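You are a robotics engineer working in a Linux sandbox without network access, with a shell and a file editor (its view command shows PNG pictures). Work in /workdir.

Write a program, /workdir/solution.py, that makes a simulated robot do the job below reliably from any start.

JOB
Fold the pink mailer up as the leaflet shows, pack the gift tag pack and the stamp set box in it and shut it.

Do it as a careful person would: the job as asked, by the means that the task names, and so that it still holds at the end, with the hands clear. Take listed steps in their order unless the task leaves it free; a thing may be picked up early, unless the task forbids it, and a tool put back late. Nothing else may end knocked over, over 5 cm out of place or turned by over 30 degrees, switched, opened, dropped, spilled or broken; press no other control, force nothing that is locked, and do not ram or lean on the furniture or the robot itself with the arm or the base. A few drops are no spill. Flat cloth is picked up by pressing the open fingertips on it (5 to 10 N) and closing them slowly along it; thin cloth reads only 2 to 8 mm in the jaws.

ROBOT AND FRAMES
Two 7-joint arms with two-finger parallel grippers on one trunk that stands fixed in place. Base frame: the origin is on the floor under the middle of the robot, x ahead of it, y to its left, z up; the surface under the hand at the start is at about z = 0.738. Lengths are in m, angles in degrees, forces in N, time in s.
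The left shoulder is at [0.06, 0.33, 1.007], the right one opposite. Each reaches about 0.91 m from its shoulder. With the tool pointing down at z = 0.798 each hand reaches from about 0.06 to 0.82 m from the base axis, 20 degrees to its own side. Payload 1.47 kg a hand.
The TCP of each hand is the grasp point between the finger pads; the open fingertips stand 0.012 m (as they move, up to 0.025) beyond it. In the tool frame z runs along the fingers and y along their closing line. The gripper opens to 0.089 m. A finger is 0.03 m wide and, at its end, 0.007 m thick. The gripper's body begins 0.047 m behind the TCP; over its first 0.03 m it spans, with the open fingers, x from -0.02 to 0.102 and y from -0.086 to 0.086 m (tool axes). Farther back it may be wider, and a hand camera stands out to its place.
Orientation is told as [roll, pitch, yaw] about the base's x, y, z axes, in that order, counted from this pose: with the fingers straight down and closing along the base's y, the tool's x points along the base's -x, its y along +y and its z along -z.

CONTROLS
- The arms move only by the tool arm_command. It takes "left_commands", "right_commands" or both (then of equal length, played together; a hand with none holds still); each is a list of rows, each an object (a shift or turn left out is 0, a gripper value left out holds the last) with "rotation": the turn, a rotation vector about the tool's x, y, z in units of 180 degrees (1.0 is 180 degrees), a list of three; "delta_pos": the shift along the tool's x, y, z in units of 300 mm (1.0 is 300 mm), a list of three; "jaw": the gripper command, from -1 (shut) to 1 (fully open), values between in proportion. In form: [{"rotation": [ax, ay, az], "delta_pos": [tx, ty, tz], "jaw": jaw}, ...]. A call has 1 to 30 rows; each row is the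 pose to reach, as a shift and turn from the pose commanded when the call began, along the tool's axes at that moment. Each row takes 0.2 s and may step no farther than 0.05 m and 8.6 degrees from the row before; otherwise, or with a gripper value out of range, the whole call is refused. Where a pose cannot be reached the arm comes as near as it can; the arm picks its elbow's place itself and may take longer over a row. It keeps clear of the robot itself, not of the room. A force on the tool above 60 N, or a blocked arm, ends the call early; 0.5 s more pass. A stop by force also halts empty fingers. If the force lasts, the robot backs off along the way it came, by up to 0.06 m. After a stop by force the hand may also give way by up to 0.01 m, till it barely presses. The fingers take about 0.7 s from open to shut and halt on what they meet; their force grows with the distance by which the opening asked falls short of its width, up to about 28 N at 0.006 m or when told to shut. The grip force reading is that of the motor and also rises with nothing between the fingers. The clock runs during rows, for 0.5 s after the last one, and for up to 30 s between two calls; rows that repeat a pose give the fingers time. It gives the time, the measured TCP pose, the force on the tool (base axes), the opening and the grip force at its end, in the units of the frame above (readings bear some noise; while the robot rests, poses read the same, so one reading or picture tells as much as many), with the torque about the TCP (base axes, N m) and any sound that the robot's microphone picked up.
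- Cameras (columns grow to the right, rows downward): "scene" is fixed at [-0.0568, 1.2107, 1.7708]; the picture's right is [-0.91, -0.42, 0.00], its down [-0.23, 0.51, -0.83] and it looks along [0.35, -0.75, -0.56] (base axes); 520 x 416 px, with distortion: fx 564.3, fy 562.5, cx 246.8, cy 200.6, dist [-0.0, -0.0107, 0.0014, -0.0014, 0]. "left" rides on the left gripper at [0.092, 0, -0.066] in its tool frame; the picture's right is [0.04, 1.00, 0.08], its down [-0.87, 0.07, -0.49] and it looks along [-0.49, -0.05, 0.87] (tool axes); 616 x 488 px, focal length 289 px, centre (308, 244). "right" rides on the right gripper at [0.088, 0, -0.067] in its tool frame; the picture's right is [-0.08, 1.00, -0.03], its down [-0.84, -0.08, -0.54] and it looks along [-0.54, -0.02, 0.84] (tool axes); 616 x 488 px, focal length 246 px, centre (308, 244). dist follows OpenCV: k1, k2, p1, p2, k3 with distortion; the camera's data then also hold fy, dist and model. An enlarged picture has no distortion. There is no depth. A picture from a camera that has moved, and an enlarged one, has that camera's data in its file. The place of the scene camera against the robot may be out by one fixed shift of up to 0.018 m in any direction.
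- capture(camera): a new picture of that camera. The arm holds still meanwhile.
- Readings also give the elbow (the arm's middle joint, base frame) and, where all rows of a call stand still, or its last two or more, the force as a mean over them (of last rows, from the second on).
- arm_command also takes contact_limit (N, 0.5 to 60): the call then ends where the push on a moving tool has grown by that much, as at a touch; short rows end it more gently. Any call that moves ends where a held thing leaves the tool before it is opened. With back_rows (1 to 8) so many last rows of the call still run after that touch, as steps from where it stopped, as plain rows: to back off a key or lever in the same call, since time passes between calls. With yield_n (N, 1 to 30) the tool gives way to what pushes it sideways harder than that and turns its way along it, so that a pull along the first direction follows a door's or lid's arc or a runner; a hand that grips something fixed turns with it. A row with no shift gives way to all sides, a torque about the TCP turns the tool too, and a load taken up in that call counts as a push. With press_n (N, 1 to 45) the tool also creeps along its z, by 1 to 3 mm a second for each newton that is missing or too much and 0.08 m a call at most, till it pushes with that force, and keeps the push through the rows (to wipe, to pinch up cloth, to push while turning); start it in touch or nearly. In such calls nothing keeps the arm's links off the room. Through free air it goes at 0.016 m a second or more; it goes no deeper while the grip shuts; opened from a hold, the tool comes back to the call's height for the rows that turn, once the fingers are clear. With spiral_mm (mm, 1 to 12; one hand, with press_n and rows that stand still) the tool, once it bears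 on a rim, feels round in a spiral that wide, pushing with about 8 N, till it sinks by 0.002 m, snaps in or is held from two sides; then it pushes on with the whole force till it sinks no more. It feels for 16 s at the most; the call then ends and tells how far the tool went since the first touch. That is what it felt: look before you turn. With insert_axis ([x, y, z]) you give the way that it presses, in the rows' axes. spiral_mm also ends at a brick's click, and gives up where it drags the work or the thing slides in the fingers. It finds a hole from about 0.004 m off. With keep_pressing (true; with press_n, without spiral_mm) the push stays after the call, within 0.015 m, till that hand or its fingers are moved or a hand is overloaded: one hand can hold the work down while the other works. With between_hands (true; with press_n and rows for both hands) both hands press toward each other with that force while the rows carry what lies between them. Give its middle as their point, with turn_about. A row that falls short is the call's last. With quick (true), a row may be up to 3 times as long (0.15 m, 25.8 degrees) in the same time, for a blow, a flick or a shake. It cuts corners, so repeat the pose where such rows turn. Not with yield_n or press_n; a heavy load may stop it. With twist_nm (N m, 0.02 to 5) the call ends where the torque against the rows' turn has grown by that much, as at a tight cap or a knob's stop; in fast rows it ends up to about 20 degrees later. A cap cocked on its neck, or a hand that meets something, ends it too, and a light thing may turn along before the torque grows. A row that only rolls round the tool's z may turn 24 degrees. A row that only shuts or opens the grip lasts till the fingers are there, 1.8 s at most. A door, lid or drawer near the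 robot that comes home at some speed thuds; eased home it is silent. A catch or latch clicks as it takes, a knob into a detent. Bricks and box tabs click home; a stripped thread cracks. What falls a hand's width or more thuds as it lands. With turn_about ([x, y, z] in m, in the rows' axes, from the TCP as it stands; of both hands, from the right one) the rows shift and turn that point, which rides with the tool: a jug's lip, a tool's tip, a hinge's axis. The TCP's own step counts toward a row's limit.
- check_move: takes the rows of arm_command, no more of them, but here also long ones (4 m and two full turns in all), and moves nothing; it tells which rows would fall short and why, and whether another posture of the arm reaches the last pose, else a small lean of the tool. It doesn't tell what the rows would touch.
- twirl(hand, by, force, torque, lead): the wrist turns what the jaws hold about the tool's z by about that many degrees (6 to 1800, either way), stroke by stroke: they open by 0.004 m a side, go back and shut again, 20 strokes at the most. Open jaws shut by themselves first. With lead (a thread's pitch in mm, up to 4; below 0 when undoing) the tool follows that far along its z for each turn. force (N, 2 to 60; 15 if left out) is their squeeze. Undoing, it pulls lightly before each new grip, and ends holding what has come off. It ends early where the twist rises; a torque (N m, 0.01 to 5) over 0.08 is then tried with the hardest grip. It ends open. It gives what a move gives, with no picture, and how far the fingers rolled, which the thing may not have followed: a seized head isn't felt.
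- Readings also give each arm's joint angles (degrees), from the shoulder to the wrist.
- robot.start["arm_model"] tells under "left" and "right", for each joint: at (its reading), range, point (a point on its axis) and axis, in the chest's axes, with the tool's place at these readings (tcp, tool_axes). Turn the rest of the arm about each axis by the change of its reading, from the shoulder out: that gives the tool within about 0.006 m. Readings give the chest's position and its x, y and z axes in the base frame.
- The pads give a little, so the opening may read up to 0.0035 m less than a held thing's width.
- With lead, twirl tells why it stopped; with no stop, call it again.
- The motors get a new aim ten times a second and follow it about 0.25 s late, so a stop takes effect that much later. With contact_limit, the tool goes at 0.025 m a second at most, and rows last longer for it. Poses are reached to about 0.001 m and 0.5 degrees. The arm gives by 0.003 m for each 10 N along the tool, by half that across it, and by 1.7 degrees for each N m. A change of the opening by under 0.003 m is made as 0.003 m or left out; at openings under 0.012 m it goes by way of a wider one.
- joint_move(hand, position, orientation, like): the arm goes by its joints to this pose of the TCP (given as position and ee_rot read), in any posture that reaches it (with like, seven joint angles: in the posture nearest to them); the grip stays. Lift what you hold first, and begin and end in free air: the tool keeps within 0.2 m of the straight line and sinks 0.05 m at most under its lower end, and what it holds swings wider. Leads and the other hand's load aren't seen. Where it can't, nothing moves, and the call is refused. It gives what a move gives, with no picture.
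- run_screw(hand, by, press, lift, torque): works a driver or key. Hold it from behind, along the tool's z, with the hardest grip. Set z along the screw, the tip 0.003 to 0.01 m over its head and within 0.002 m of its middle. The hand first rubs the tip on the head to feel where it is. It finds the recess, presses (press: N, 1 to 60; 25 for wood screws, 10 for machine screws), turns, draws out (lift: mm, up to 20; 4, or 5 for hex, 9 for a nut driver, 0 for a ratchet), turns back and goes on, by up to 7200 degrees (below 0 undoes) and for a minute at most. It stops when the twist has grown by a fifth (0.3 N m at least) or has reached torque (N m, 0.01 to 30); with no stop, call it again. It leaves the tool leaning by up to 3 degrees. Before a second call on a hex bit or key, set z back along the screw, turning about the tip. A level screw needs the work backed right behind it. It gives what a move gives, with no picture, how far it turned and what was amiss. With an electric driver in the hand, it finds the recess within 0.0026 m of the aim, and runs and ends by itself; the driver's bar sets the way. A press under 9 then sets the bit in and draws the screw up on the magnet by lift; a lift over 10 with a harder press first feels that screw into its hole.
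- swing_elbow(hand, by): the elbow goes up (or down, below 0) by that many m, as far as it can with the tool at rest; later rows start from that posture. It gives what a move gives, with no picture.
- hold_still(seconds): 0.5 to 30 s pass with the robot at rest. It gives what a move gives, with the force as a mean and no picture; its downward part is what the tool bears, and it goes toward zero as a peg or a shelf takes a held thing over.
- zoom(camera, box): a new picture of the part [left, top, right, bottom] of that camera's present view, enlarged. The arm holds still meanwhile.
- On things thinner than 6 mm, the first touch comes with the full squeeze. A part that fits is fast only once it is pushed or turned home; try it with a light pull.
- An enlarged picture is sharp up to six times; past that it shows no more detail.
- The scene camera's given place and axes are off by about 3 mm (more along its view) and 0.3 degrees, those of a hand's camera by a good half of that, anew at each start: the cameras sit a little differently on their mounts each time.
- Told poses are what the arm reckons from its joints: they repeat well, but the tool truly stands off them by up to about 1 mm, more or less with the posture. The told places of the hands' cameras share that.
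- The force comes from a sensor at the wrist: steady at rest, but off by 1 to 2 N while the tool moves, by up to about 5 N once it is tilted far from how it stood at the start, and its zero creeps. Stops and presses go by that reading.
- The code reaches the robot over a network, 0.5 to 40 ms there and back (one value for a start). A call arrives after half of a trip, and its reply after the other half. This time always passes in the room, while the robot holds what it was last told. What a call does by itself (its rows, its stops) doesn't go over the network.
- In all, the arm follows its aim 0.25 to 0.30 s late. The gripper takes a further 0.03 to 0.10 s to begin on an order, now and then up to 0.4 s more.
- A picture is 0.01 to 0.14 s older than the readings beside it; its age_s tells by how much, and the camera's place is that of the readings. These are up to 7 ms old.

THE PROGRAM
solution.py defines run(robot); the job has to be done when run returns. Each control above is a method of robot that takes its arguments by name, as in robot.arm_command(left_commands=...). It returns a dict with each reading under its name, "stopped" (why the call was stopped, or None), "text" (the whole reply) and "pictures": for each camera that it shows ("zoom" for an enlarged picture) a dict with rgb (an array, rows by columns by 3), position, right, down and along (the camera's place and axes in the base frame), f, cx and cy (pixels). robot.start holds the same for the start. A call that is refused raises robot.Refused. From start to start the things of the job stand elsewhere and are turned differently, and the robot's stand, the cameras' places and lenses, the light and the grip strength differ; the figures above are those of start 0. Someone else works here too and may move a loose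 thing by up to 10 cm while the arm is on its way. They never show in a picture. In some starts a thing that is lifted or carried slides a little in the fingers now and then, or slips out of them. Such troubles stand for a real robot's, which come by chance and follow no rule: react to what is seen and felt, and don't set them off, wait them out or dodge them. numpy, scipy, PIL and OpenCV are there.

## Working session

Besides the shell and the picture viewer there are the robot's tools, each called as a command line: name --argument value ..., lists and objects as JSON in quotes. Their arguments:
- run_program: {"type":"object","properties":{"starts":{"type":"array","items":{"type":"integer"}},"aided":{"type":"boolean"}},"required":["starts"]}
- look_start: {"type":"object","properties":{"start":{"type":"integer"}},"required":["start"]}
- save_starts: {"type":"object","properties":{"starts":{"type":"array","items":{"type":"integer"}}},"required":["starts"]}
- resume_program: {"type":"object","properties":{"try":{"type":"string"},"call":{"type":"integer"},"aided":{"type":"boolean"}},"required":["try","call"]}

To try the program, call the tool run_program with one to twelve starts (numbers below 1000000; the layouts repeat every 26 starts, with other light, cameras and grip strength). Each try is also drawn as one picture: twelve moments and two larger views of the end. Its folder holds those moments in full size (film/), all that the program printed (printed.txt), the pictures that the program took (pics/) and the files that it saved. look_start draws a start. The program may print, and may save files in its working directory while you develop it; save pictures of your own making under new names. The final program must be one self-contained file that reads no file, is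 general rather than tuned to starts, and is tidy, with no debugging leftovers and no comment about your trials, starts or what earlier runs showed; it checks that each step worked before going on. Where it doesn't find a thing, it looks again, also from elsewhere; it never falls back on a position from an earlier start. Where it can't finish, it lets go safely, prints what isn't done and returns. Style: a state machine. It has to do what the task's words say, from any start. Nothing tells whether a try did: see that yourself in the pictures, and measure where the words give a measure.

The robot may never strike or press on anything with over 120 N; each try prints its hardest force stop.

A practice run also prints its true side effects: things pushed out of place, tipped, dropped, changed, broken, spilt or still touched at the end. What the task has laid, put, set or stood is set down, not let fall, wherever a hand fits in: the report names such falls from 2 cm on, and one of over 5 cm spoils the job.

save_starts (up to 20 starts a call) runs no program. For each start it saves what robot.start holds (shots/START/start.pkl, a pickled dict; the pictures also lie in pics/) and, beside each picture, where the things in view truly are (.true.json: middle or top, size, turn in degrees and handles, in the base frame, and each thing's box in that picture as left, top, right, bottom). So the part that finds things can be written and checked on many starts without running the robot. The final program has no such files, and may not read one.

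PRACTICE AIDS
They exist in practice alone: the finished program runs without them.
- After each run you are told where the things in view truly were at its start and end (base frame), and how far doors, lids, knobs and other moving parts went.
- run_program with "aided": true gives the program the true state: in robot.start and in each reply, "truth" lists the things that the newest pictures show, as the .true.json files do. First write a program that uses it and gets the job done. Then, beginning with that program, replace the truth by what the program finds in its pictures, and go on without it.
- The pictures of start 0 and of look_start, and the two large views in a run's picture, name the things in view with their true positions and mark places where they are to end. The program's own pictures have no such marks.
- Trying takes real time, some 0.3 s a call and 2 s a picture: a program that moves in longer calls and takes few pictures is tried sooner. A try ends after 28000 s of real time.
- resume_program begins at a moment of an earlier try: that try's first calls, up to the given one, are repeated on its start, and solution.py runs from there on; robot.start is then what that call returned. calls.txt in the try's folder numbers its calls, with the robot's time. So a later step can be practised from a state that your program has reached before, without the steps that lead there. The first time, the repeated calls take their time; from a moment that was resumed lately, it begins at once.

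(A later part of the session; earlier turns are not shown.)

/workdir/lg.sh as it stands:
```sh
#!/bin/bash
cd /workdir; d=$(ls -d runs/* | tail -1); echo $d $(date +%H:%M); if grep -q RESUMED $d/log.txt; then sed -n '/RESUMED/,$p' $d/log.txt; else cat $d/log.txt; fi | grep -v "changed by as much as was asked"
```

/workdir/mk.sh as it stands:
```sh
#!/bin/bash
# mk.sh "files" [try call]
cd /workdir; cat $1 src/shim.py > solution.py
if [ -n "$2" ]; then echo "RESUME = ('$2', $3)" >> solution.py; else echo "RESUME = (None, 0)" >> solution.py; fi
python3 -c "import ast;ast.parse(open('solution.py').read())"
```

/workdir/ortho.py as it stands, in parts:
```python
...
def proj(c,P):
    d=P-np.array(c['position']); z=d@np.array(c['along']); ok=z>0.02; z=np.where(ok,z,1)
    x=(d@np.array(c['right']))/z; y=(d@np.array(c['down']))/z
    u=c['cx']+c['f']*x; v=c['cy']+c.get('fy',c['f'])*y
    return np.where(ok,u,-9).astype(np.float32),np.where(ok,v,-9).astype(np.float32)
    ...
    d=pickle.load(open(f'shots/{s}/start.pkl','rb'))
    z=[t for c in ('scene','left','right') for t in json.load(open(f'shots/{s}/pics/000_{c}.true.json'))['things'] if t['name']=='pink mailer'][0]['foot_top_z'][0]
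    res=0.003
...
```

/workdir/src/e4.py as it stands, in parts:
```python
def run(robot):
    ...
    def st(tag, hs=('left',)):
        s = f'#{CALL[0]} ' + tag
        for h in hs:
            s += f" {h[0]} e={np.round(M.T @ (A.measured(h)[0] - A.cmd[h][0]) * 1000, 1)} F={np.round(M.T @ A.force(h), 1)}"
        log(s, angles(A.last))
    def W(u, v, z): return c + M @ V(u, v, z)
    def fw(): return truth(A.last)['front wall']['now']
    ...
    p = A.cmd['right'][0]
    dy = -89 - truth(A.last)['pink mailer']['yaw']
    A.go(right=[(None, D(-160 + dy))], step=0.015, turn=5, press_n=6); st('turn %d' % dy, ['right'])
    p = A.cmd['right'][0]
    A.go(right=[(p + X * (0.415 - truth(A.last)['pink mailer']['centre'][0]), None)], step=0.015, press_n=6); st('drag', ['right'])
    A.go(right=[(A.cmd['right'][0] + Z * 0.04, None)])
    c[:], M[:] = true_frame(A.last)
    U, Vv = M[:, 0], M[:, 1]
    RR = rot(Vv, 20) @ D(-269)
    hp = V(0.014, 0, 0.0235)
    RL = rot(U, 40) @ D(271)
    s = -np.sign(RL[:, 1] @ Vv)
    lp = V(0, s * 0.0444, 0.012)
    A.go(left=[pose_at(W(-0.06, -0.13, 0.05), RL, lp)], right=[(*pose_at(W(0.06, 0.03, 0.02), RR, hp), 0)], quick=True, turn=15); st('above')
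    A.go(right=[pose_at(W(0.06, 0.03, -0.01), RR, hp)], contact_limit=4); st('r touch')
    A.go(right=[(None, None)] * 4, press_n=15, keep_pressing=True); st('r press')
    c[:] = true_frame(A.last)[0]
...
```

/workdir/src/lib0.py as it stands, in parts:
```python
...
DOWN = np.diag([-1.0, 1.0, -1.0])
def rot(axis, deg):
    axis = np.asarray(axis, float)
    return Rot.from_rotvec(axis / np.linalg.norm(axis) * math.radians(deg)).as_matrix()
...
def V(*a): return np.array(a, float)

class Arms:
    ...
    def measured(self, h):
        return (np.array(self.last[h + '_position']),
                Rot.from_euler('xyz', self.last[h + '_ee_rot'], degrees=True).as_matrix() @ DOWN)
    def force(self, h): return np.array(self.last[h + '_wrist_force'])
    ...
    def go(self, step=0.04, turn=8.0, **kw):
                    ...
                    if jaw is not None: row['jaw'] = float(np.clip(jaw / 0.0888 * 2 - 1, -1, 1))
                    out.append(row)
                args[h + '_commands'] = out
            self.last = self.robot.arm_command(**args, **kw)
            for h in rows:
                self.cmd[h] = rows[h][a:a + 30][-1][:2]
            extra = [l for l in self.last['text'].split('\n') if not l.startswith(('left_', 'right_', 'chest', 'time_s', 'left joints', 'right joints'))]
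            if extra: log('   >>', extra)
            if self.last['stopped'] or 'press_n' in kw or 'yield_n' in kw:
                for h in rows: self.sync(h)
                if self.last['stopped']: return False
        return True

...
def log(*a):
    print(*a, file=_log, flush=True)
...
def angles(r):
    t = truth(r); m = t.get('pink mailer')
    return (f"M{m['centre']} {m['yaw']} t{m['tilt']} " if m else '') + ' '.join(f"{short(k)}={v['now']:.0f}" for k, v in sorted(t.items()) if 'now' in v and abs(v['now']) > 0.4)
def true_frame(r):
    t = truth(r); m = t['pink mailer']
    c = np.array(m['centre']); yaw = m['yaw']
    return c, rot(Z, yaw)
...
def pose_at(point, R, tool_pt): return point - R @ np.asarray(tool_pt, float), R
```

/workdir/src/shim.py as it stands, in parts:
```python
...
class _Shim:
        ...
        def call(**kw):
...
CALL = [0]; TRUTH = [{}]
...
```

View /workdir/pics/m.png

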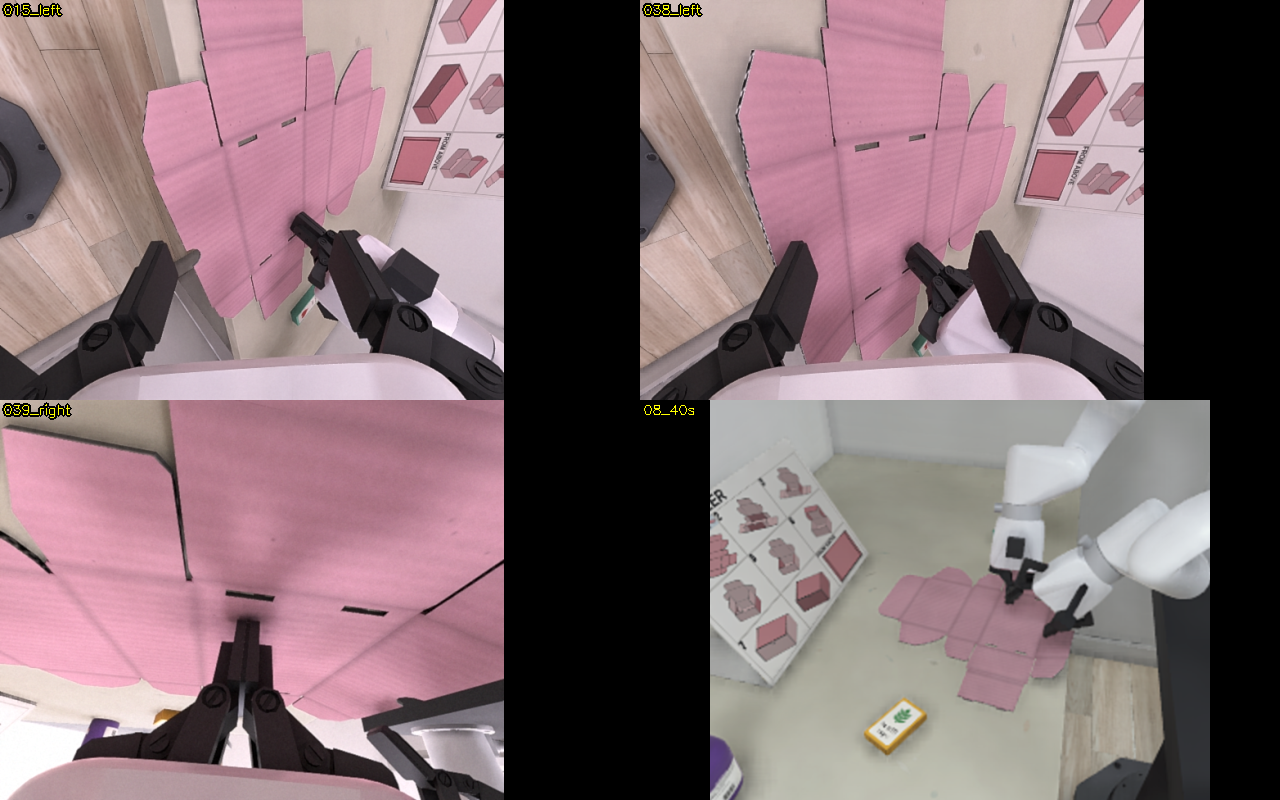

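```bash
cd /workdir; python3 - <<'EOF'
s=open('src/e4.py').read()
s=s[:s.index("    RR = rot(Vv, 20)")]
s+='''
    RR = rot(U, -12) @ D(-174)
    hp = V(0.014, 0, 0.0115)
    RL = rot(U, 50) @ D(186)
    lp = V(0.015, 0, 0.0235)
    A.go(left=[(*pose_at(W(-0.02, -0.14, 0.05), RL, lp), 0)], right=[pose_at(W(-0.02, 0.03, 0.015), RR, hp)]); st('above')
    A.go(right=[pose_at(W(-0.02, 0.03, -0.01), RR, hp)], contact_limit=4); st('r touch')
    A.go(right=[(None, None)] * 4, press_n=25, keep_pressing=True); st('r press')
    c[:] = true_frame(A.last)[0]
    robot.capture(camera='left')
    P = lambda v, z: pose_at(W(-0.02, v, z), RL, lp)
    def arc(a):
        r = np.interp(a, [30, 60], [0.054, 0.046])
        return P(-0.054 - r * math.cos(math.radians(a)), r * math.sin(math.radians(a)))
    A.go(left=[P(-0.125, -0.01), arc(-8)], step=0.02); st('under')
    now = -8
    for a, b0 in ((20, -8), (45, 0), (70, 15), (90, 25), (110, 35), (130, 45), (150, 55), (150, 55)):
        A.go(left=[arc(b) for b in np.linspace(now, a, 2 + (a - now) // 15)[1:]] + [(None, None)] * 2); st('fold %d' % a)
        if now == 55: A.last = robot.hold_still(seconds=5); st('held')
        now = b0
        c[:2] = true_frame(A.last)[0][:2]
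        A.go(left=[arc(a - 15)] + [(None, None)] * 2); st('  -15')
        A.go(left=[arc(b) for b in np.linspace(a - 15, now, 2 + (a - now) // 20)[1:]]); st('  release')
    A.last = robot.hold_still(seconds=10); st('wait')
    robot.capture(camera='left'); robot.capture(camera='right')
'''
open('src/e4.py','w').write(s)
EOF
./mk.sh "src/lib0.py src/e4.py" 009_start7 8
```

```text
(no output)
```

resume_program --try "009_start7" --call 8 --aided true

```text
start 7: the program ran to its end; ended at 74 s after 33 calls; force stops 0; side effects: swap box is still touched; picture: runs/010_start7/film.png
truly, at the start (base frame, m): pink mailer middle [0.512, 0.016, 0.751], turned -84.0 degrees; gift tag pack middle [0.59, 0.325, 0.758], turned 155.0 degrees; pink mailer inside top [0.516, 0.016, 0.752], turned -84.0 degrees; stamp set box middle [0.516, -0.27, 0.757], turned 103.0 degrees; pink mailer right front ear middle [0.441, -0.101, 0.751], turned to -0.0 degrees (shut 90.0, open 0.0); pink mailer right inner wall middle [0.531, -0.169, 0.751], turned to 0.0 degrees (shut 90.0, open 0.0); pink mailer right wall top middle [0.528, -0.136, 0.751], turned to 0.0 degrees (shut 90.0, open 0.0); pink mailer left front ear middle [0.418, 0.115, 0.751], turned to -0.0 degrees (shut 90.0, open 0.0); pink mailer left wall top middle [0.497, 0.168, 0.751], turned to 0.0 degrees (shut 90.0, open 0.0); pink mailer left inner wall middle [0.493, 0.201, 0.751], turned to 0.0 degrees (shut 90.0, open 0.0); pink mailer right outer wall middle [0.524, -0.103, 0.751], turned to -0.0 degrees (shut 90.0, open 0.0); pink mailer left outer wall middle [0.5, 0.134, 0.751], turned to -0.0 degrees (shut 90.0, open 0.0); pink mailer left back ear middle [0.584, 0.132,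 0.751], turned to 0.0 degrees (shut 90.0, open 0.0); pink mailer front wall middle [0.428, 0.007, 0.751], turned to 0.0 degrees (shut 90.0, open 0.0); pink mailer right back ear middle [0.606, -0.084, 0.751], turned to 0.0 degrees (shut 90.0, open 0.0); pink mailer back wall middle [0.596, 0.024, 0.751], turned to -0.0 degrees (shut 90.0, open 0.0)
truly, at the end (base frame, m): pink mailer middle [0.433, 0.019, 0.751], turned -83.0 degrees; gift tag pack middle [0.59, 0.325, 0.758], turned 155.0 degrees; pink mailer inside top [0.437, 0.02, 0.752], turned -83.0 degrees; pink mailer front wall middle [0.378, 0.013, 0.781], turned to 86.4 degrees (shut 90.0, open 0.0); pink mailer back wall middle [0.517, 0.029, 0.751], turned to 0.0 degrees (shut 90.0, open 0.0); pink mailer left outer wall middle [0.42, 0.137, 0.751], turned to 0.1 degrees (shut 90.0, open 0.0); pink mailer left front ear middle [0.36, 0.12, 0.78], turned to -12.4 degrees (shut 90.0, open 0.0); pink mailer left back ear middle [0.503, 0.137, 0.751], turned to 0.1 degrees (shut 90.0, open 0.0); pink mailer left wall top middle [0.416, 0.171, 0.751], turned to 0.0 degrees (shut 90.0, open 0.0); pink mailer right front ear middle [0.385, -0.095, 0.78], turned to -12.4 degrees (shut 90.0, open 0.0); pink mailer right outer wall middle [0.447, -0.099, 0.751], turned to 0.1 degrees (shut 90.0, open 0.0); pink mailer right back ear middle [0.528, -0.079, 0.751], turned to 0.0 degrees (shut 90.0, open 0.0); pink mailer lid middle [0.6, 0.038, 0.751], turned to -0.0 degrees (shut 90.0, open 0.0); pink mailer left inner wall middle [0.412, 0.204, 0.751], turned to 0.0 degrees (shut 90.0, open 0.0); pink mailer left lid wing middle [0.589, 0.137, 0.751], turned to 0.0 degrees (shut 90.0, open 0.0); pink mailer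 right wall top middle [0.451, -0.133, 0.751], turned to -0.0 degrees (shut 90.0, open 0.0)
truly, parts that move: pink mailer right front ear turns from 90 (shut) to 0 (open) degrees: -0 at the start, -28.3 to -0 on the way, -12.4 at the end; pink mailer right inner wall turns from 90 (shut) to 0 (open) degrees: 0 at the start, 0 to 0 on the way, -0 at the end; pink mailer right wall top turns from 90 (shut) to 0 (open) degrees: 0 at the start, 0 to 0 on the way, -0 at the end; pink mailer left front ear turns from 90 (shut) to 0 (open) degrees: -0 at the start, -28.3 to -0 on the way, -12.4 at the end; pink mailer left wall top turns from 90 (shut) to 0 (open) degrees: 0 at the start, 0 to 0 on the way, 0 at the end; pink mailer left inner wall turns from 90 (shut) to 0 (open) degrees: 0 at the start, 0 to 0 on the way, 0 at the end; pink mailer right outer wall turns from 90 (shut) to 0 (open) degrees: -0 at the start, -0 to 0.1 on the way, 0.1 at the end; pink mailer left outer wall turns from 90 (shut) to 0 (open) degrees: -0 at the start, -0 to 0.1 on the way, 0.1 at the end
```

```bash
cd /workdir; ./lg.sh
```

```text
runs/010_start7 03:17
=== RESUMED
#9 above l e=[ 0.4 -0.2  0.2] F=[-0.2  0.4  0.6] M[0.426, 0.017, 0.751] -84.0 t0 
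#10 r touch l e=[ 0.4 -0.2  0.2] F=[-0.2  0.4  0.6] M[0.427, 0.017, 0.751] -84.0 t0 
#11 r press l e=[ 0.5 -0.5  0.3] F=[-0.4  0.4  0.5] M[0.428, 0.019, 0.751] -84.0 t0 
#13 under l e=[ 1.  -1.1  0.3] F=[ 0.6 -0.1 -0.4] M[0.428, 0.019, 0.751] -84.0 t0 
#14 fold 20 l e=[ 0.2 -0.9 -1.1] F=[-1.6 -1.5 -2.9] M[0.428, 0.019, 0.751] -84.0 t0 fw=23
#15   -15 l e=[ 1.1 -0.4  0.1] F=[-0.1  0.1  0.1] M[0.428, 0.019, 0.751] -84.0 t0 fw=11
#16   release l e=[ 1.2 -0.7  0.6] F=[0.1 0.3 0.4] M[0.428, 0.019, 0.751] -84.0 t0 fw=8
#17 fold 45 l e=[-0.2 -2.6 -0.3] F=[-0.4 -3.9 -1.1] M[0.429, 0.02, 0.751] -84.0 t0 fw=44
#18   -15 l e=[ 0.7 -0.5 -0. ] F=[-0.2 -0.8 -1.6] M[0.429, 0.02, 0.751] -84.0 t0 fw=32
#19   release l e=[ 0.9 -0.4 -0.1] F=[-0.4  0.1  0.4] M[0.429, 0.02, 0.751] -84.0 t0 fw=19
#20 fold 70 l e=[ 0.9 -2.9  0.7] F=[ 0.3 -4.5  0.8] M[0.429, 0.02, 0.751] -84.0 t0 fw=69
#21   -15 l e=[ 0.6 -1.1 -0.1] F=[-0.4 -1.3  0.6] M[0.429, 0.02, 0.751] -84.0 t0 fw=56
#22   release l e=[ 0.4 -0.5  0.4] F=[0.  0.1 0.6] M[0.429, 0.02, 0.751] -84.0 t0 fw=33
#23 fold 90 l e=[ 1.  -1.8  0.5] F=[ 1.  -3.7 -0.4] M[0.429, 0.02, 0.751] -84.0 t0 fw=90
#24   -15 l e=[ 0.4 -0.9  0.6] F=[ 0.7 -2.3  0.5] M[0.429, 0.02, 0.751] -84.0 t0 fw=76
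#25   release l e=[ 0.3 -0.5 -0. ] F=[0.  0.  0.4] M[0.429, 0.02, 0.751] -84.0 t0 fw=44
#26 fold 110 l e=[ 0.6 -1.   0.9] F=[ 0.  -2.7  1.1] M[0.429, 0.02, 0.751] -84.0 t0 fw=111
#27   -15 l e=[ 0.7 -1.3  0.7] F=[-0.1 -2.4  0.2] M[0.429, 0.02, 0.751] -84.0 t0 fw=96
#28   release l e=[ 0.2 -0.7  0.3] F=[0.2 0.4 0.3] M[0.429, 0.02, 0.751] -84.0 t0 fw=55
#29 fold 130 l e=[ 1.1 -1.7  0.7] F=[ 0.6 -3.5  1.9] M[0.429, 0.02, 0.751] -84.0 t0 fw=130
#30   -15 l e=[ 0.8 -0.2  0.3] F=[-0.8 -1.2  1.7] M[0.429, 0.02, 0.751] -84.0 t0 fw=117
#31   release l e=[ 0.4 -0.7  0.2] F=[0.1 0.6 0.5] M[0.429, 0.02, 0.751] -84.0 t0 fw=66
#32 fold 150 l e=[ 2.7 -6.4 10.6] F=[ -9.2 -16.9  30.7] M[0.432, 0.02, 0.751] -84.0 t0 fw=143 lfe=-16 rfe=-16
#33   -15 l e=[ 2.  -3.   2.4] F=[-1.3 -6.7  8.4] M[0.432, 0.02, 0.751] -84.0 t0 fw=138 lfe=-9 rfe=-9
#34   release l e=[ 0.7 -0.6  0.1] F=[ 0.3 -0.1  0.6] M[0.432, 0.02, 0.751] -84.0 t0 fw=75 lfe=-4 rfe=-4
#35 fold 150 l e=[ 2.1 -7.7 10.2] F=[-10.8 -18.7  31.6] M[0.433, 0.019, 0.751] -83.0 t0 fw=144 lfe=-20 rfe=-20
#36 held l e=[ 2.1 -7.1  9.4] F=[ -9.8 -17.1  30. ] M[0.433, 0.019, 0.751] -83.0 t0 fw=147 lfe=-28 rfe=-28
#37   -15 l e=[ 1.  -1.9  1.5] F=[-3.  -6.1  7.5] M[0.433, 0.019, 0.751] -83.0 t0 fw=141 lfe=-18 rfe=-18
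#38   release l e=[ 0.2 -0.4 -0.2] F=[-0.3  0.1  0.3] M[0.433, 0.019, 0.751] -83.0 t0 fw=86 lfe=-12 rfe=-12
#39 wait l e=[ 0.6 -0.5 -0.1] F=[-0.2 -0.1  0.5] M[0.433, 0.019, 0.751] -83.0 t0 fw=86 lfe=-12 rfe=-12
real time 83
```

```bash
cd /workdir; python3 - <<'EOF'
s=open('src/e4.py').read()
s=s.replace(", (150, 55), (150, 55))",")")
s=s[:s.index("    A.last = robot.hold_still(seconds=10)")]
s+='''
    for hold in (0, 0, 5, 10, 20, 30):
        A.go(left=[arc(b) for b in np.linspace(50, 130, 6)] + [(None, None)] * 2); st('fold')
        if hold: A.last = robot.hold_still(seconds=hold); st('held %d' % hold)
        A.go(left=[arc(b) for b in np.linspace(110, 50, 4)]); st('  release %.1f' % fw())
'''
open('src/e5.py','w').write(s)
EOF
./mk.sh "src/lib0.py src/e5.py" 010_start7 31
```

```text
(no output)
```

resume_program --try "010_start7" --call 31 --aided true

```text
start 7: the program ran to its end; ended at 136 s after 16 calls; force stops 0; side effects: swap box is still touched; picture: runs/011_start7/film.png
truly, at the start (base frame, m): pink mailer middle [0.512, 0.016, 0.751], turned -84.0 degrees; gift tag pack middle [0.59, 0.325, 0.758], turned 155.0 degrees; pink mailer inside top [0.516, 0.016, 0.752], turned -84.0 degrees; stamp set box middle [0.516, -0.27, 0.757], turned 103.0 degrees; pink mailer right front ear middle [0.441, -0.101, 0.751], turned to -0.0 degrees (shut 90.0, open 0.0); pink mailer right inner wall middle [0.531, -0.169, 0.751], turned to 0.0 degrees (shut 90.0, open 0.0); pink mailer right wall top middle [0.528, -0.136, 0.751], turned to 0.0 degrees (shut 90.0, open 0.0); pink mailer left front ear middle [0.418, 0.115, 0.751], turned to -0.0 degrees (shut 90.0, open 0.0); pink mailer left wall top middle [0.497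, 0.168, 0.751], turned to 0.0 degrees (shut 90.0, open 0.0); pink mailer left inner wall middle [0.493, 0.201, 0.751], turned to 0.0 degrees (shut 90.0, open 0.0); pink mailer right outer wall middle [0.524, -0.103, 0.751], turned to -0.0 degrees (shut 90.0, open 0.0); pink mailer left outer wall middle [0.5, 0.134, 0.751], turned to -0.0 degrees (shut 90.0, open 0.0); pink mailer left back ear middle [0.584, 0.132, 0.751], turned to 0.0 degrees (shut 90.0, open 0.0); pink mailer front wall middle [0.428, 0.007, 0.751], turned to 0.0 degrees (shut 90.0, open 0.0); pink mailer right back ear middle [0.606, -0.084, 0.751], turned to 0.0 degrees (shut 90.0, open 0.0); pink mailer back wall middle [0.596, 0.024, 0.751], turned to -0.0 degrees (shut 90.0, open 0.0)
truly, at the end (base frame, m): pink mailer middle [0.43, 0.021, 0.751], turned -84.0 degrees; gift tag pack middle [0.59, 0.325, 0.758], turned 155.0 degrees; pink mailer inside top [0.434, 0.021, 0.752], turned -84.0 degrees; stamp set box middle [0.516, -0.27, 0.757], turned 103.0 degrees; pink mailer front wall middle [0.369, 0.014, 0.78], turned to 77.1 degrees (shut 90.0, open 0.0); pink mailer back wall middle [0.514, 0.03, 0.751], turned to 0.0 degrees (shut 90.0, open 0.0); pink mailer left outer wall middle [0.417, 0.139, 0.751], turned to 0.0 degrees (shut 90.0, open 0.0); pink mailer left front ear middle [0.358, 0.122, 0.779], turned to 0.0 degrees (shut 90.0, open 0.0); pink mailer left back ear middle [0.5, 0.138, 0.751], turned to 0.1 degrees (shut 90.0, open 0.0); pink mailer left wall top middle [0.413, 0.173, 0.751], turned to -0.0 degrees (shut 90.0, open 0.0); pink mailer right front ear middle [0.381, -0.094, 0.779], turned to 0.0 degrees (shut 90.0, open 0.0); pink mailer right outer wall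 middle [0.443, -0.098, 0.751], turned to 0.0 degrees (shut 90.0, open 0.0); pink mailer right back ear middle [0.524, -0.078, 0.751], turned to 0.0 degrees (shut 90.0, open 0.0); pink mailer lid middle [0.596, 0.039, 0.751], turned to -0.0 degrees (shut 90.0, open 0.0); pink mailer left inner wall middle [0.409, 0.206, 0.751], turned to -0.0 degrees (shut 90.0, open 0.0); pink mailer left lid wing middle [0.586, 0.138, 0.751], turned to 0.0 degrees (shut 90.0, open 0.0)
truly, parts that move: pink mailer right front ear turns from 90 (shut) to 0 (open) degrees: -0 at the start, -0 to -0 on the way, 0 at the end; pink mailer right inner wall turns from 90 (shut) to 0 (open) degrees: 0 at the start, 0 to 0 on the way, 0 at the end; pink mailer right wall top turns from 90 (shut) to 0 (open) degrees: 0 at the start, 0 to 0 on the way, 0 at the end; pink mailer left front ear turns from 90 (shut) to 0 (open) degrees: -0 at the start, -0 to -0 on the way, 0 at the end; pink mailer left wall top turns from 90 (shut) to 0 (open) degrees: 0 at the start, 0 to 0 on the way, -0 at the end; pink mailer left inner wall turns from 90 (shut) to 0 (open) degrees: 0 at the start, 0 to 0 on the way, -0 at the end; pink mailer right outer wall turns from 90 (shut) to 0 (open) degrees: -0 at the start, -0 to -0 on the way, 0 at the end; pink mailer left outer wall turns from 90 (shut) to 0 (open) degrees: -0 at the start, -0 to -0 on the way, 0 at the end
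```

```bash
cd /workdir; ./lg.sh
```

```text
runs/011_start7 03:20
=== RESUMED
#31   release l e=[ 0.4 -0.7  0.2] F=[0.1 0.6 0.5] M[0.429, 0.02, 0.751] -84.0 t0 fw=66
#32 fold l e=[ 1.4 -1.8  0.7] F=[ 0.1 -3.6  3.5] M[0.429, 0.02, 0.751] -84.0 t0 fw=130
#33   release 69.4 l e=[ 0.2 -0.6  0.1] F=[-0.4  0.2  0.8] M[0.429, 0.02, 0.751] -84.0 t0 fw=69
#34 fold l e=[ 1.1 -1.6  0.6] F=[ 0.  -2.7  3.3] M[0.429, 0.02, 0.751] -84.0 t0 fw=130
#35   release 71.7 l e=[ 0.6 -1.2  0.3] F=[-0.2  0.4  0.1] M[0.429, 0.02, 0.751] -84.0 t0 fw=72
#36 fold l e=[ 1.2 -1.7  0.4] F=[-0.2 -3.6  4.1] M[0.429, 0.02, 0.751] -84.0 t0 fw=130
#37 held 5 l e=[ 1.2 -1.7  0.4] F=[-0.3 -3.6  3.8] M[0.429, 0.02, 0.751] -84.0 t0 fw=130
#38   release 76.7 l e=[ 0.2 -0.3  0. ] F=[-0.3  0.1  0.5] M[0.429, 0.02, 0.751] -84.0 t0 fw=77
#39 fold l e=[ 0.8 -1.5  0.8] F=[ 0.1 -3.   3.3] M[0.429, 0.02, 0.751] -84.0 t0 fw=130
#40 held 10 l e=[ 0.8 -1.5  0.8] F=[ 0.1 -2.9  3.5] M[0.429, 0.02, 0.751] -84.0 t0 fw=130
#41   release 77.1 l e=[ 0.8 -0.3  0.4] F=[-0.1  0.6  0.7] M[0.429, 0.02, 0.751] -84.0 t0 fw=77
#42 fold l e=[ 1.3 -1.8  0.3] F=[-0.4 -2.8  3.2] M[0.429, 0.02, 0.751] -84.0 t0 fw=130
#43 held 20 l e=[ 1.2 -1.7  0.3] F=[-0.3 -2.6  3.2] M[0.429, 0.02, 0.751] -84.0 t0 fw=130
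#44   release 77.1 l e=[ 0.6 -0.6  0.1] F=[-0.1 -0.1  0. ] M[0.429, 0.02, 0.751] -84.0 t0 fw=77
#45 fold l e=[ 1.  -1.3  0.9] F=[ 0.3 -2.6  2. ] M[0.429, 0.02, 0.751] -84.0 t0 fw=130
#46 held 30 l e=[ 0.9 -1.2  0.8] F=[-0.7 -2.5  3.2] M[0.43, 0.021, 0.751] -84.0 t0 fw=130
#47   release 77.1 l e=[ 0.7 -0.5  0.2] F=[-0.2  0.4  1. ] M[0.43, 0.021, 0.751] -84.0 t0 fw=77
real time 111
```

```bash
cd /workdir
cat > src/e6.py <<'EOF'
def run(robot):
    A = Arms(robot)
    c, M = true_frame(robot.start)
    def st(tag, hs=('right',)):
        s = f'#{CALL[0]} ' + tag
        for h in hs:
            s += f" {h[0]} p={A.measured(h)[0]} F={A.force(h)} T={A.last[h+'_moment']}"
        log(s, angles(A.last))
    def W(u, v, z): return c + M @ V(u, v, z)
    D = lambda a: rot(Z, a) @ DOWN
    A.go(left=[(W(0, 0.17, 0.27), rot(Y, 29) @ D(0))], right=[(V(0.42, -0.36, 1.0), D(-120))], turn=20, quick=True)
    robot.capture(camera='left')
    for x0 in (88, 300):
        for y0 in (30, 236):
            robot.zoom(camera='left', box=[x0, y0, x0 + 230, y0 + 222])
    A.go(left=[(V(0.45, 0.3, 1.0), D(135)), (None, D(180))], right=[(W(0, 0.0, 0.15), D(-180)), (W(0, 0.0, 0.025), None)], turn=23, step=0.08, quick=True)
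    A.go(right=[(W(0, 0.0, 0.0), None)], contact_limit=4); st('touch')
    A.go(right=[(None, None)] * 3, press_n=22); st('press')
    p = A.cmd['right'][0]
    A.go(right=[(p - X * 0.04, None)], step=0.01, press_n=22); st('drag')
    A.go(right=[(None, D(-160))], step=0.015, turn=4, press_n=22); st('turn+20')
    A.go(right=[(None, D(-180))], step=0.015, turn=10, press_n=22); st('turn-20')
    A.go(right=[(A.cmd['right'][0] + Z * 0.04, None)])
    c[:], M[:] = true_frame(A.last)
    A.go(left=[(W(-0.13, 0.0, 0.04), D(180), 0)], right=[(W(0.13, 0, 0.04), D(-180), 0)])
    A.go(left=[(W(-0.13, 0.0, 0.027), D(180), 0)], right=[(W(0.13, 0, 0.027), D(-180), 0)])
    B = ('left', 'right')
    A.go(left=[(None, None)] * 3, right=[(None, None)] * 3, press_n=10); st('press', B)
    for turn, n in ((25, 6), (-40, 5)):
        P = {h: [(c + rot(Z, a) @ (A.cmd[h][0] - c), rot(Z, a) @ A.cmd[h][1]) for a in np.linspace(0, turn, n + 1)[1:]] for h in B}
        A.go(**P, press_n=10, turn=8.5); st('turn %d' % turn, B)
EOF
./mk.sh "src/lib0.py src/e6.py"
```

```text
(no output)
```

run_program --starts '[7]' --aided true

```text
start 7: the program ran to its end; ended at 19 s after 18 calls; force stops 2, the hardest at 68 N; side effects: none; picture: runs/012_start7/film.png
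truly, at the start (base frame, m): pink mailer middle [0.512, 0.016, 0.751], turned -84.0 degrees; gift tag pack middle [0.59, 0.325, 0.758], turned 155.0 degrees; pink mailer inside top [0.516, 0.016, 0.752], turned -84.0 degrees; stamp set box middle [0.516, -0.27, 0.757], turned 103.0 degrees; pink mailer right front ear middle [0.441, -0.101, 0.751], turned to -0.0 degrees (shut 90.0, open 0.0); pink mailer right inner wall middle [0.531, -0.169, 0.751], turned to 0.0 degrees (shut 90.0, open 0.0); pink mailer right wall top middle [0.528, -0.136, 0.751], turned to 0.0 degrees (shut 90.0, open 0.0); pink mailer left front ear middle [0.418, 0.115, 0.751], turned to -0.0 degrees (shut 90.0, open 0.0); pink mailer left wall top middle [0.497, 0.168, 0.751], turned to 0.0 degrees (shut 90.0, open 0.0); pink mailer left inner wall middle [0.493, 0.201, 0.751], turned to 0.0 degrees (shut 90.0, open 0.0); pink mailer right outer wall middle [0.524, -0.103, 0.751], turned to -0.0 degrees (shut 90.0, open 0.0); pink mailer left outer wall middle [0.5, 0.134, 0.751], turned to -0.0 degrees (shut 90.0, open 0.0); pink mailer left back ear middle [0.584, 0.132, 0.751], turned to 0.0 degrees (shut 90.0, open 0.0); pink mailer front wall middle [0.428, 0.007, 0.751], turned to 0.0 degrees (shut 90.0, open 0.0); pink mailer right back ear middle [0.606, -0.084, 0.751], turned to 0.0 degrees (shut 90.0, open 0.0); pink mailer back wall middle [0.596, 0.024, 0.751], turned to -0.0 degrees (shut 90.0, open 0.0)
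truly, at the end (base frame, m): pink mailer middle [0.512, 0.016, 0.751], turned -84.0 degrees; gift tag pack middle [0.59, 0.325, 0.758], turned 155.0 degrees; pink mailer inside top [0.516, 0.016, 0.752], turned -84.0 degrees; stamp set box middle [0.516, -0.27, 0.757], turned 103.0 degrees; pink mailer left inner wall middle [0.493, 0.201, 0.751], turned to 0.0 degrees (shut 90.0, open 0.0); pink mailer left front ear middle [0.418, 0.115, 0.751], turned to -0.0 degrees (shut 90.0, open 0.0); pink mailer front wall middle [0.428, 0.007, 0.751], turned to 0.0 degrees (shut 90.0, open 0.0); pink mailer left wall top middle [0.497, 0.168, 0.751], turned to 0.0 degrees (shut 90.0, open 0.0); pink mailer left outer wall middle [0.5, 0.134, 0.751], turned to -0.0 degrees (shut 90.0, open 0.0); pink mailer left back ear middle [0.584, 0.132, 0.751], turned to 0.0 degrees (shut 90.0, open 0.0); pink mailer right front ear middle [0.441, -0.101, 0.751], turned to -0.0 degrees (shut 90.0, open 0.0); pink mailer left lid wing middle [0.669, 0.132, 0.751], turned to 0.0 degrees (shut 90.0, open 0.0); pink mailer right outer wall middle [0.524, -0.103, 0.751], turned to -0.0 degrees (shut 90.0, open 0.0); pink mailer back wall middle [0.596, 0.024, 0.751], turned to -0.0 degrees (shut 90.0, open 0.0); pink mailer right wall top middle [0.528, -0.136, 0.751], turned to 0.0 degrees (shut 90.0, open 0.0); pink mailer right inner wall middle [0.531, -0.169, 0.751], turned to 0.0 degrees (shut 90.0, open 0.0)
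truly, parts that move: pink mailer right front ear turns from 90 (shut) to 0 (open) degrees: -0 at the start, -0 to -0 on the way, -0 at the end; pink mailer right inner wall turns from 90 (shut) to 0 (open) degrees: 0 at the start, 0 to 0 on the way, 0 at the end; pink mailer right wall top turns from 90 (shut) to 0 (open) degrees: 0 at the start, 0 to 0 on the way, 0 at the end; pink mailer left front ear turns from 90 (shut) to 0 (open) degrees: -0 at the start, -0 to -0 on the way, -0 at the end; pink mailer left wall top turns from 90 (shut) to 0 (open) degrees: 0 at the start, 0 to 0 on the way, 0 at the end; pink mailer left inner wall turns from 90 (shut) to 0 (open) degrees: 0 at the start, 0 to 0 on the way, 0 at the end; pink mailer right outer wall turns from 90 (shut) to 0 (open) degrees: -0 at the start, -0 to -0 on the way, -0 at the end; pink mailer left outer wall turns from 90 (shut) to 0 (open) degrees: -0 at the start, -0 to -0 on the way, -0 at the end
```

```bash
cd /workdir; ./lg.sh; d=$(ls -d runs/* | tail -1); cat > outline.py <<EOF
import json,cv2,numpy as np,glob
fs=sorted(glob.glob('$d/pics/*zoom.png'))
c=np.array([0.512,0.016,0.752]); a=np.radians(-84.1); U=np.array([np.cos(a),np.sin(a),0]); Vv=np.array([-U[1],U[0],0])
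res=0.00025; us=np.arange(-0.23,0.23,res); vs=np.arange(0.285,-0.125,-res)
P=c+us[None,:,None]*U+vs[:,None,None]*Vv
im=np.zeros(P.shape,np.uint8)
for f in fs:
    k=json.load(open(f[:-3]+'json')); I=cv2.imread(f); d=P-k['position']; z=d@k['along']
    u=(k['cx']+k['f']*(d@k['right'])/z-.5).astype('f4'); v=(k['cy']+k['f']*(d@k['down'])/z-.5).astype('f4')
    m=(u>1)&(v>1)&(u<I.shape[1]-2)&(v<I.shape[0]-2); im[m]=cv2.remap(I,u,v,cv2.INTER_CUBIC)[m]; print(I.shape,k['f'])
cv2.imwrite('pics/blank_ortho.png',im)
for k in range(-220,290,20):
    i=int((k/1000+0.23)/res); cv2.line(im,(i,0),(i,2000),(255,160,0),1); cv2.putText(im,str(k),(i+2,12),0,.45,(0,0,255))
    i=int((0.285-k/1000)/res); cv2.line(im,(0,i),(2000,i),(255,160,0),1); cv2.putText(im,str(k),(2,i-2),0,.45,(0,0,255))
cv2.imwrite('pics/m.png',im)
EOF
python3 outline.py
```

```text
runs/012_start7 03:24
   >> ['left hand out of reach, approached as far as the arm can: row 6 (row 6: the arm is stretched; short by 0.028 m and 3.0 degrees)']
#8 touch r p=[0.3134 0.0571 0.7609] F=[0.2 0.3 0.3] T=[-0.02, -0.01, 0.01] M[0.512, 0.016, 0.751] -84.0 t0 
#9 press r p=[0.3157 0.0546 0.7579] F=[-1.9 -9.1 18.1] T=[-0.77, -0.55, -0.29] M[0.512, 0.016, 0.751] -84.0 t0 
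#10 drag r p=[0.2732 0.0565 0.7431] F=[0.1 0.  0.1] T=[0.0, 0.0, 0.0] M[0.512, 0.016, 0.751] -84.0 t0 
#11 turn+20 r p=[0.2731 0.0569 0.7257] F=[-0.2  0.   0. ] T=[0.0, -0.03, 0.0] M[0.512, 0.016, 0.751] -84.0 t0 
#12 turn-20 r p=[0.2732 0.0566 0.7076] F=[0.2 0.1 0.3] T=[0.0, 0.02, 0.0] M[0.512, 0.016, 0.751] -84.0 t0 
   >> ['stops so far: 1, the hardest at 68 N', 'stopped in row 5 (right hand): the force on the tool passed its limit at 68 N (the readings are from after the stop); the commanded pose is now the measured one']
   >> ['stops so far: 2, the hardest at 68 N', 'stopped in row 3 (right hand): the force on the tool passed its limit at 68 N (the readings are from after the stop); the commanded pose is now the measured one']
   >> ['stops so far: 2, the hardest at 68 N']
#16 press l p=[0.4189 0.2651 0.8545] F=[0.2 0.1 0.4] T=[-0.02, 0.04, 0.0] r p=[0.3278 0.0044 0.7517] F=[-5.5 -0.8  3.5] T=[0.02, -0.05, -0.03] M[0.512, 0.016, 0.751] -84.0 t0 
   >> ['stops so far: 2, the hardest at 68 N']
#17 turn 25 l p=[0.3243 0.2047 0.8302] F=[0.2 0.4 0.5] T=[-0.05, 0.04, 0.0] r p=[ 0.3287 -0.0598  0.7397] F=[-43.3  23.7   7.3] T=[-0.18, -0.53, 0.56] M[0.512, 0.016, 0.751] -84.0 t0 
   >> ['stops so far: 2, the hardest at 68 N']
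#18 turn -40 l p=[0.4921 0.2814 0.8122] F=[0.1 0.1 0.3] T=[-0.01, 0.02, 0.0] r p=[0.3248 0.0529 0.7289] F=[-43.4 -21.2   8. ] T=[0.59, -1.02, 0.27] M[0.512, 0.016, 0.751] -84.0 t0 
real time 15
(488, 616, 3) 572.3
(488, 616, 3) 572.3
(488, 616, 3) 572.3
(488, 616, 3) 572.3
```

View /workdir/pics/m.png

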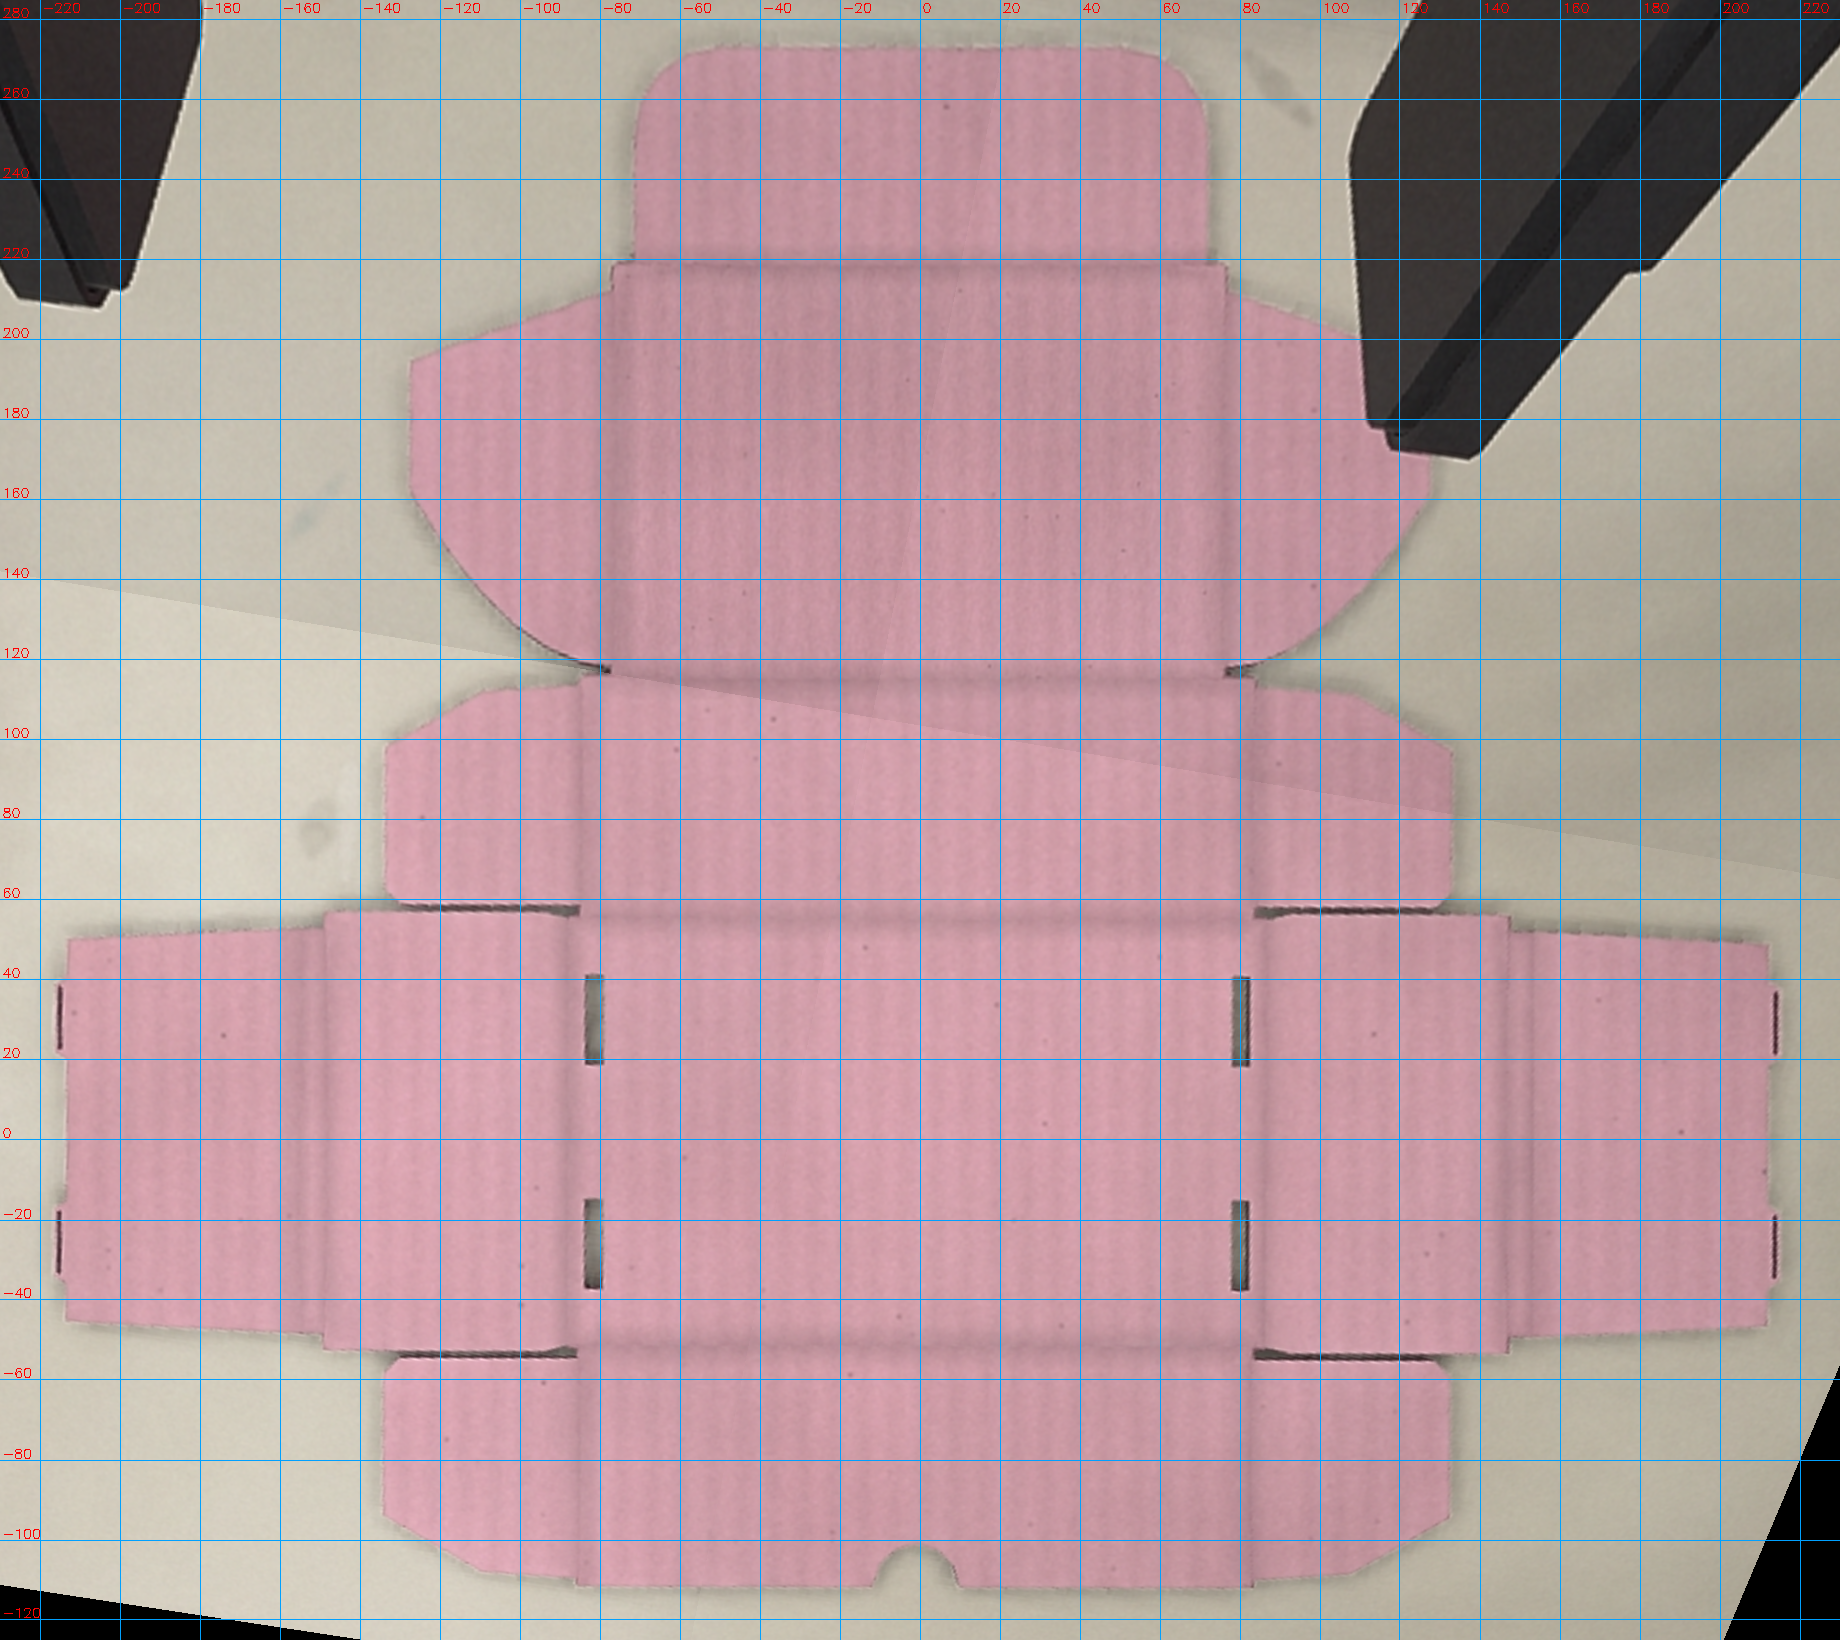

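```bash
cd /workdir
python3 - <<'EOF'
s=open('src/lib0.py').read()
s=s.replace("""            if self.last['stopped'] or 'press_n'""","""            if any(np.linalg.norm(self.measured(h)[0] - self.cmd[h][0]) > 0.02 for h in rows) and not self.last['stopped']: raise RuntimeError('off ' + self.last['text'])
            if self.last['stopped'] or 'press_n'""")
open('src/lib0.py','w').write(s)
s=open('src/e6.py').read()
a=s.index("    A.go(left=[(W(0, 0.17"); b=s.index("    A.go(left=[(V(0.45, 0.3, 1.0)")
s=s[:a]+"    A.go(left=[(V(0.45, 0.3, 1.0), D(90))], right=[(None, D(-120))], turn=20, quick=True)\n"+s[b:]
open('src/e6.py','w').write(s)
import json,numpy as np,collections
acc=collections.defaultdict(list)
for st in range(13):
    th={t['name']:t for c in ['scene','left','right'] for t in json.load(open(f'shots/{st}/pics/000_{c}.true.json'))['things']}
    c=np.array(th['pink mailer']['centre']); a=np.radians(th['pink mailer']['yaw']); R=np.array([[np.cos(a),np.sin(a),0],[-np.sin(a),np.cos(a),0],[0,0,1]])
    acc['foot'].append(np.array(th['pink mailer']['foot_top_z']+[0])-c[2])
    for k,t in th.items():
        if 'pivot' in t:
            acc[k.replace('left ','').replace('right ','')].append(np.r_[R@(t['pivot']-c),R@(t['centre']-c)]*([-1,1,1]*2 if 'left' in k else 1))
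for k,v in acc.items(): print(k,len(v),np.round(np.mean(v,0)*1000,1),np.round(np.std(v,0)*1000,1)[:2])
EOF
./mk.sh "src/lib0.py src/e6.py"; for g in osmesa egl; do MUJOCO_GL=$g python3 -c "
import mujoco,time;print(mujoco.__version__)
m=mujoco.MjModel.from_xml_string('<mujoco><worldbody><geom size=\".1\"/></worldbody></mujoco>');d=mujoco.MjData(m);r=mujoco.Renderer(m,400,500);r.update_scene(d);t=time.time();print(r.render().shape,time.time()-t)" 2>&1 | tail -2; done
```

```text
foot 13 [  -1.5    1.5 -742.8] [0.5 0.5]
pink mailer lid wing 15 [ 76.9 165.6   0.   99.3 167.7   0. ] [0.6 0.5]
pink mailer back ear 19 [ 84.9  85.2   0.  108.6  83.1   0. ] [0.4 0.6]
pink mailer inner wall 16 [ 1.561e+02 -1.000e-01  0.000e+00  1.861e+02 -1.000e-01  0.000e+00] [0.4 0.7]
pink mailer wall top 20 [ 1.494e+02 -1.000e-01  0.000e+00  1.528e+02  0.000e+00  0.000e+00] [0.5 0.6]
pink mailer outer wall 21 [ 8.83e+01 -2.00e-01  0.00e+00  1.19e+02 -1.00e-01  0.00e+00] [0.4 0.4]
pink mailer tuck flap 5 [ -0.4 219.4   0.   -0.5 246.3   0. ] [0.9 0.5]
pink mailer lid 5 [-1.000e-01  1.148e+02  0.000e+00 -3.000e-01  1.674e+02  0.000e+00] [0.5 0.5]
pink mailer back wall 9 [ 0.2 54.   0.  -0.  84.4  0. ] [0.6 0.5]
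pink mailer front ear 19 [ 84.9 -85.3   0.  108.8 -83.3   0. ] [0.7 0.4]
pink mailer front wall 10 [  0.2 -53.9   0.    0.1 -84.3   0. ] [0.5 0.3]
                                        ^^^^^^^^^^^^^^^^
AttributeError: 'NoneType' object has no attribute 'glGetError'
                         ^^^^^^^^^^^^^^^^^^^^^^^^^^^^^^
AttributeError: 'NoneType' object has no attribute 'eglQueryString'
```

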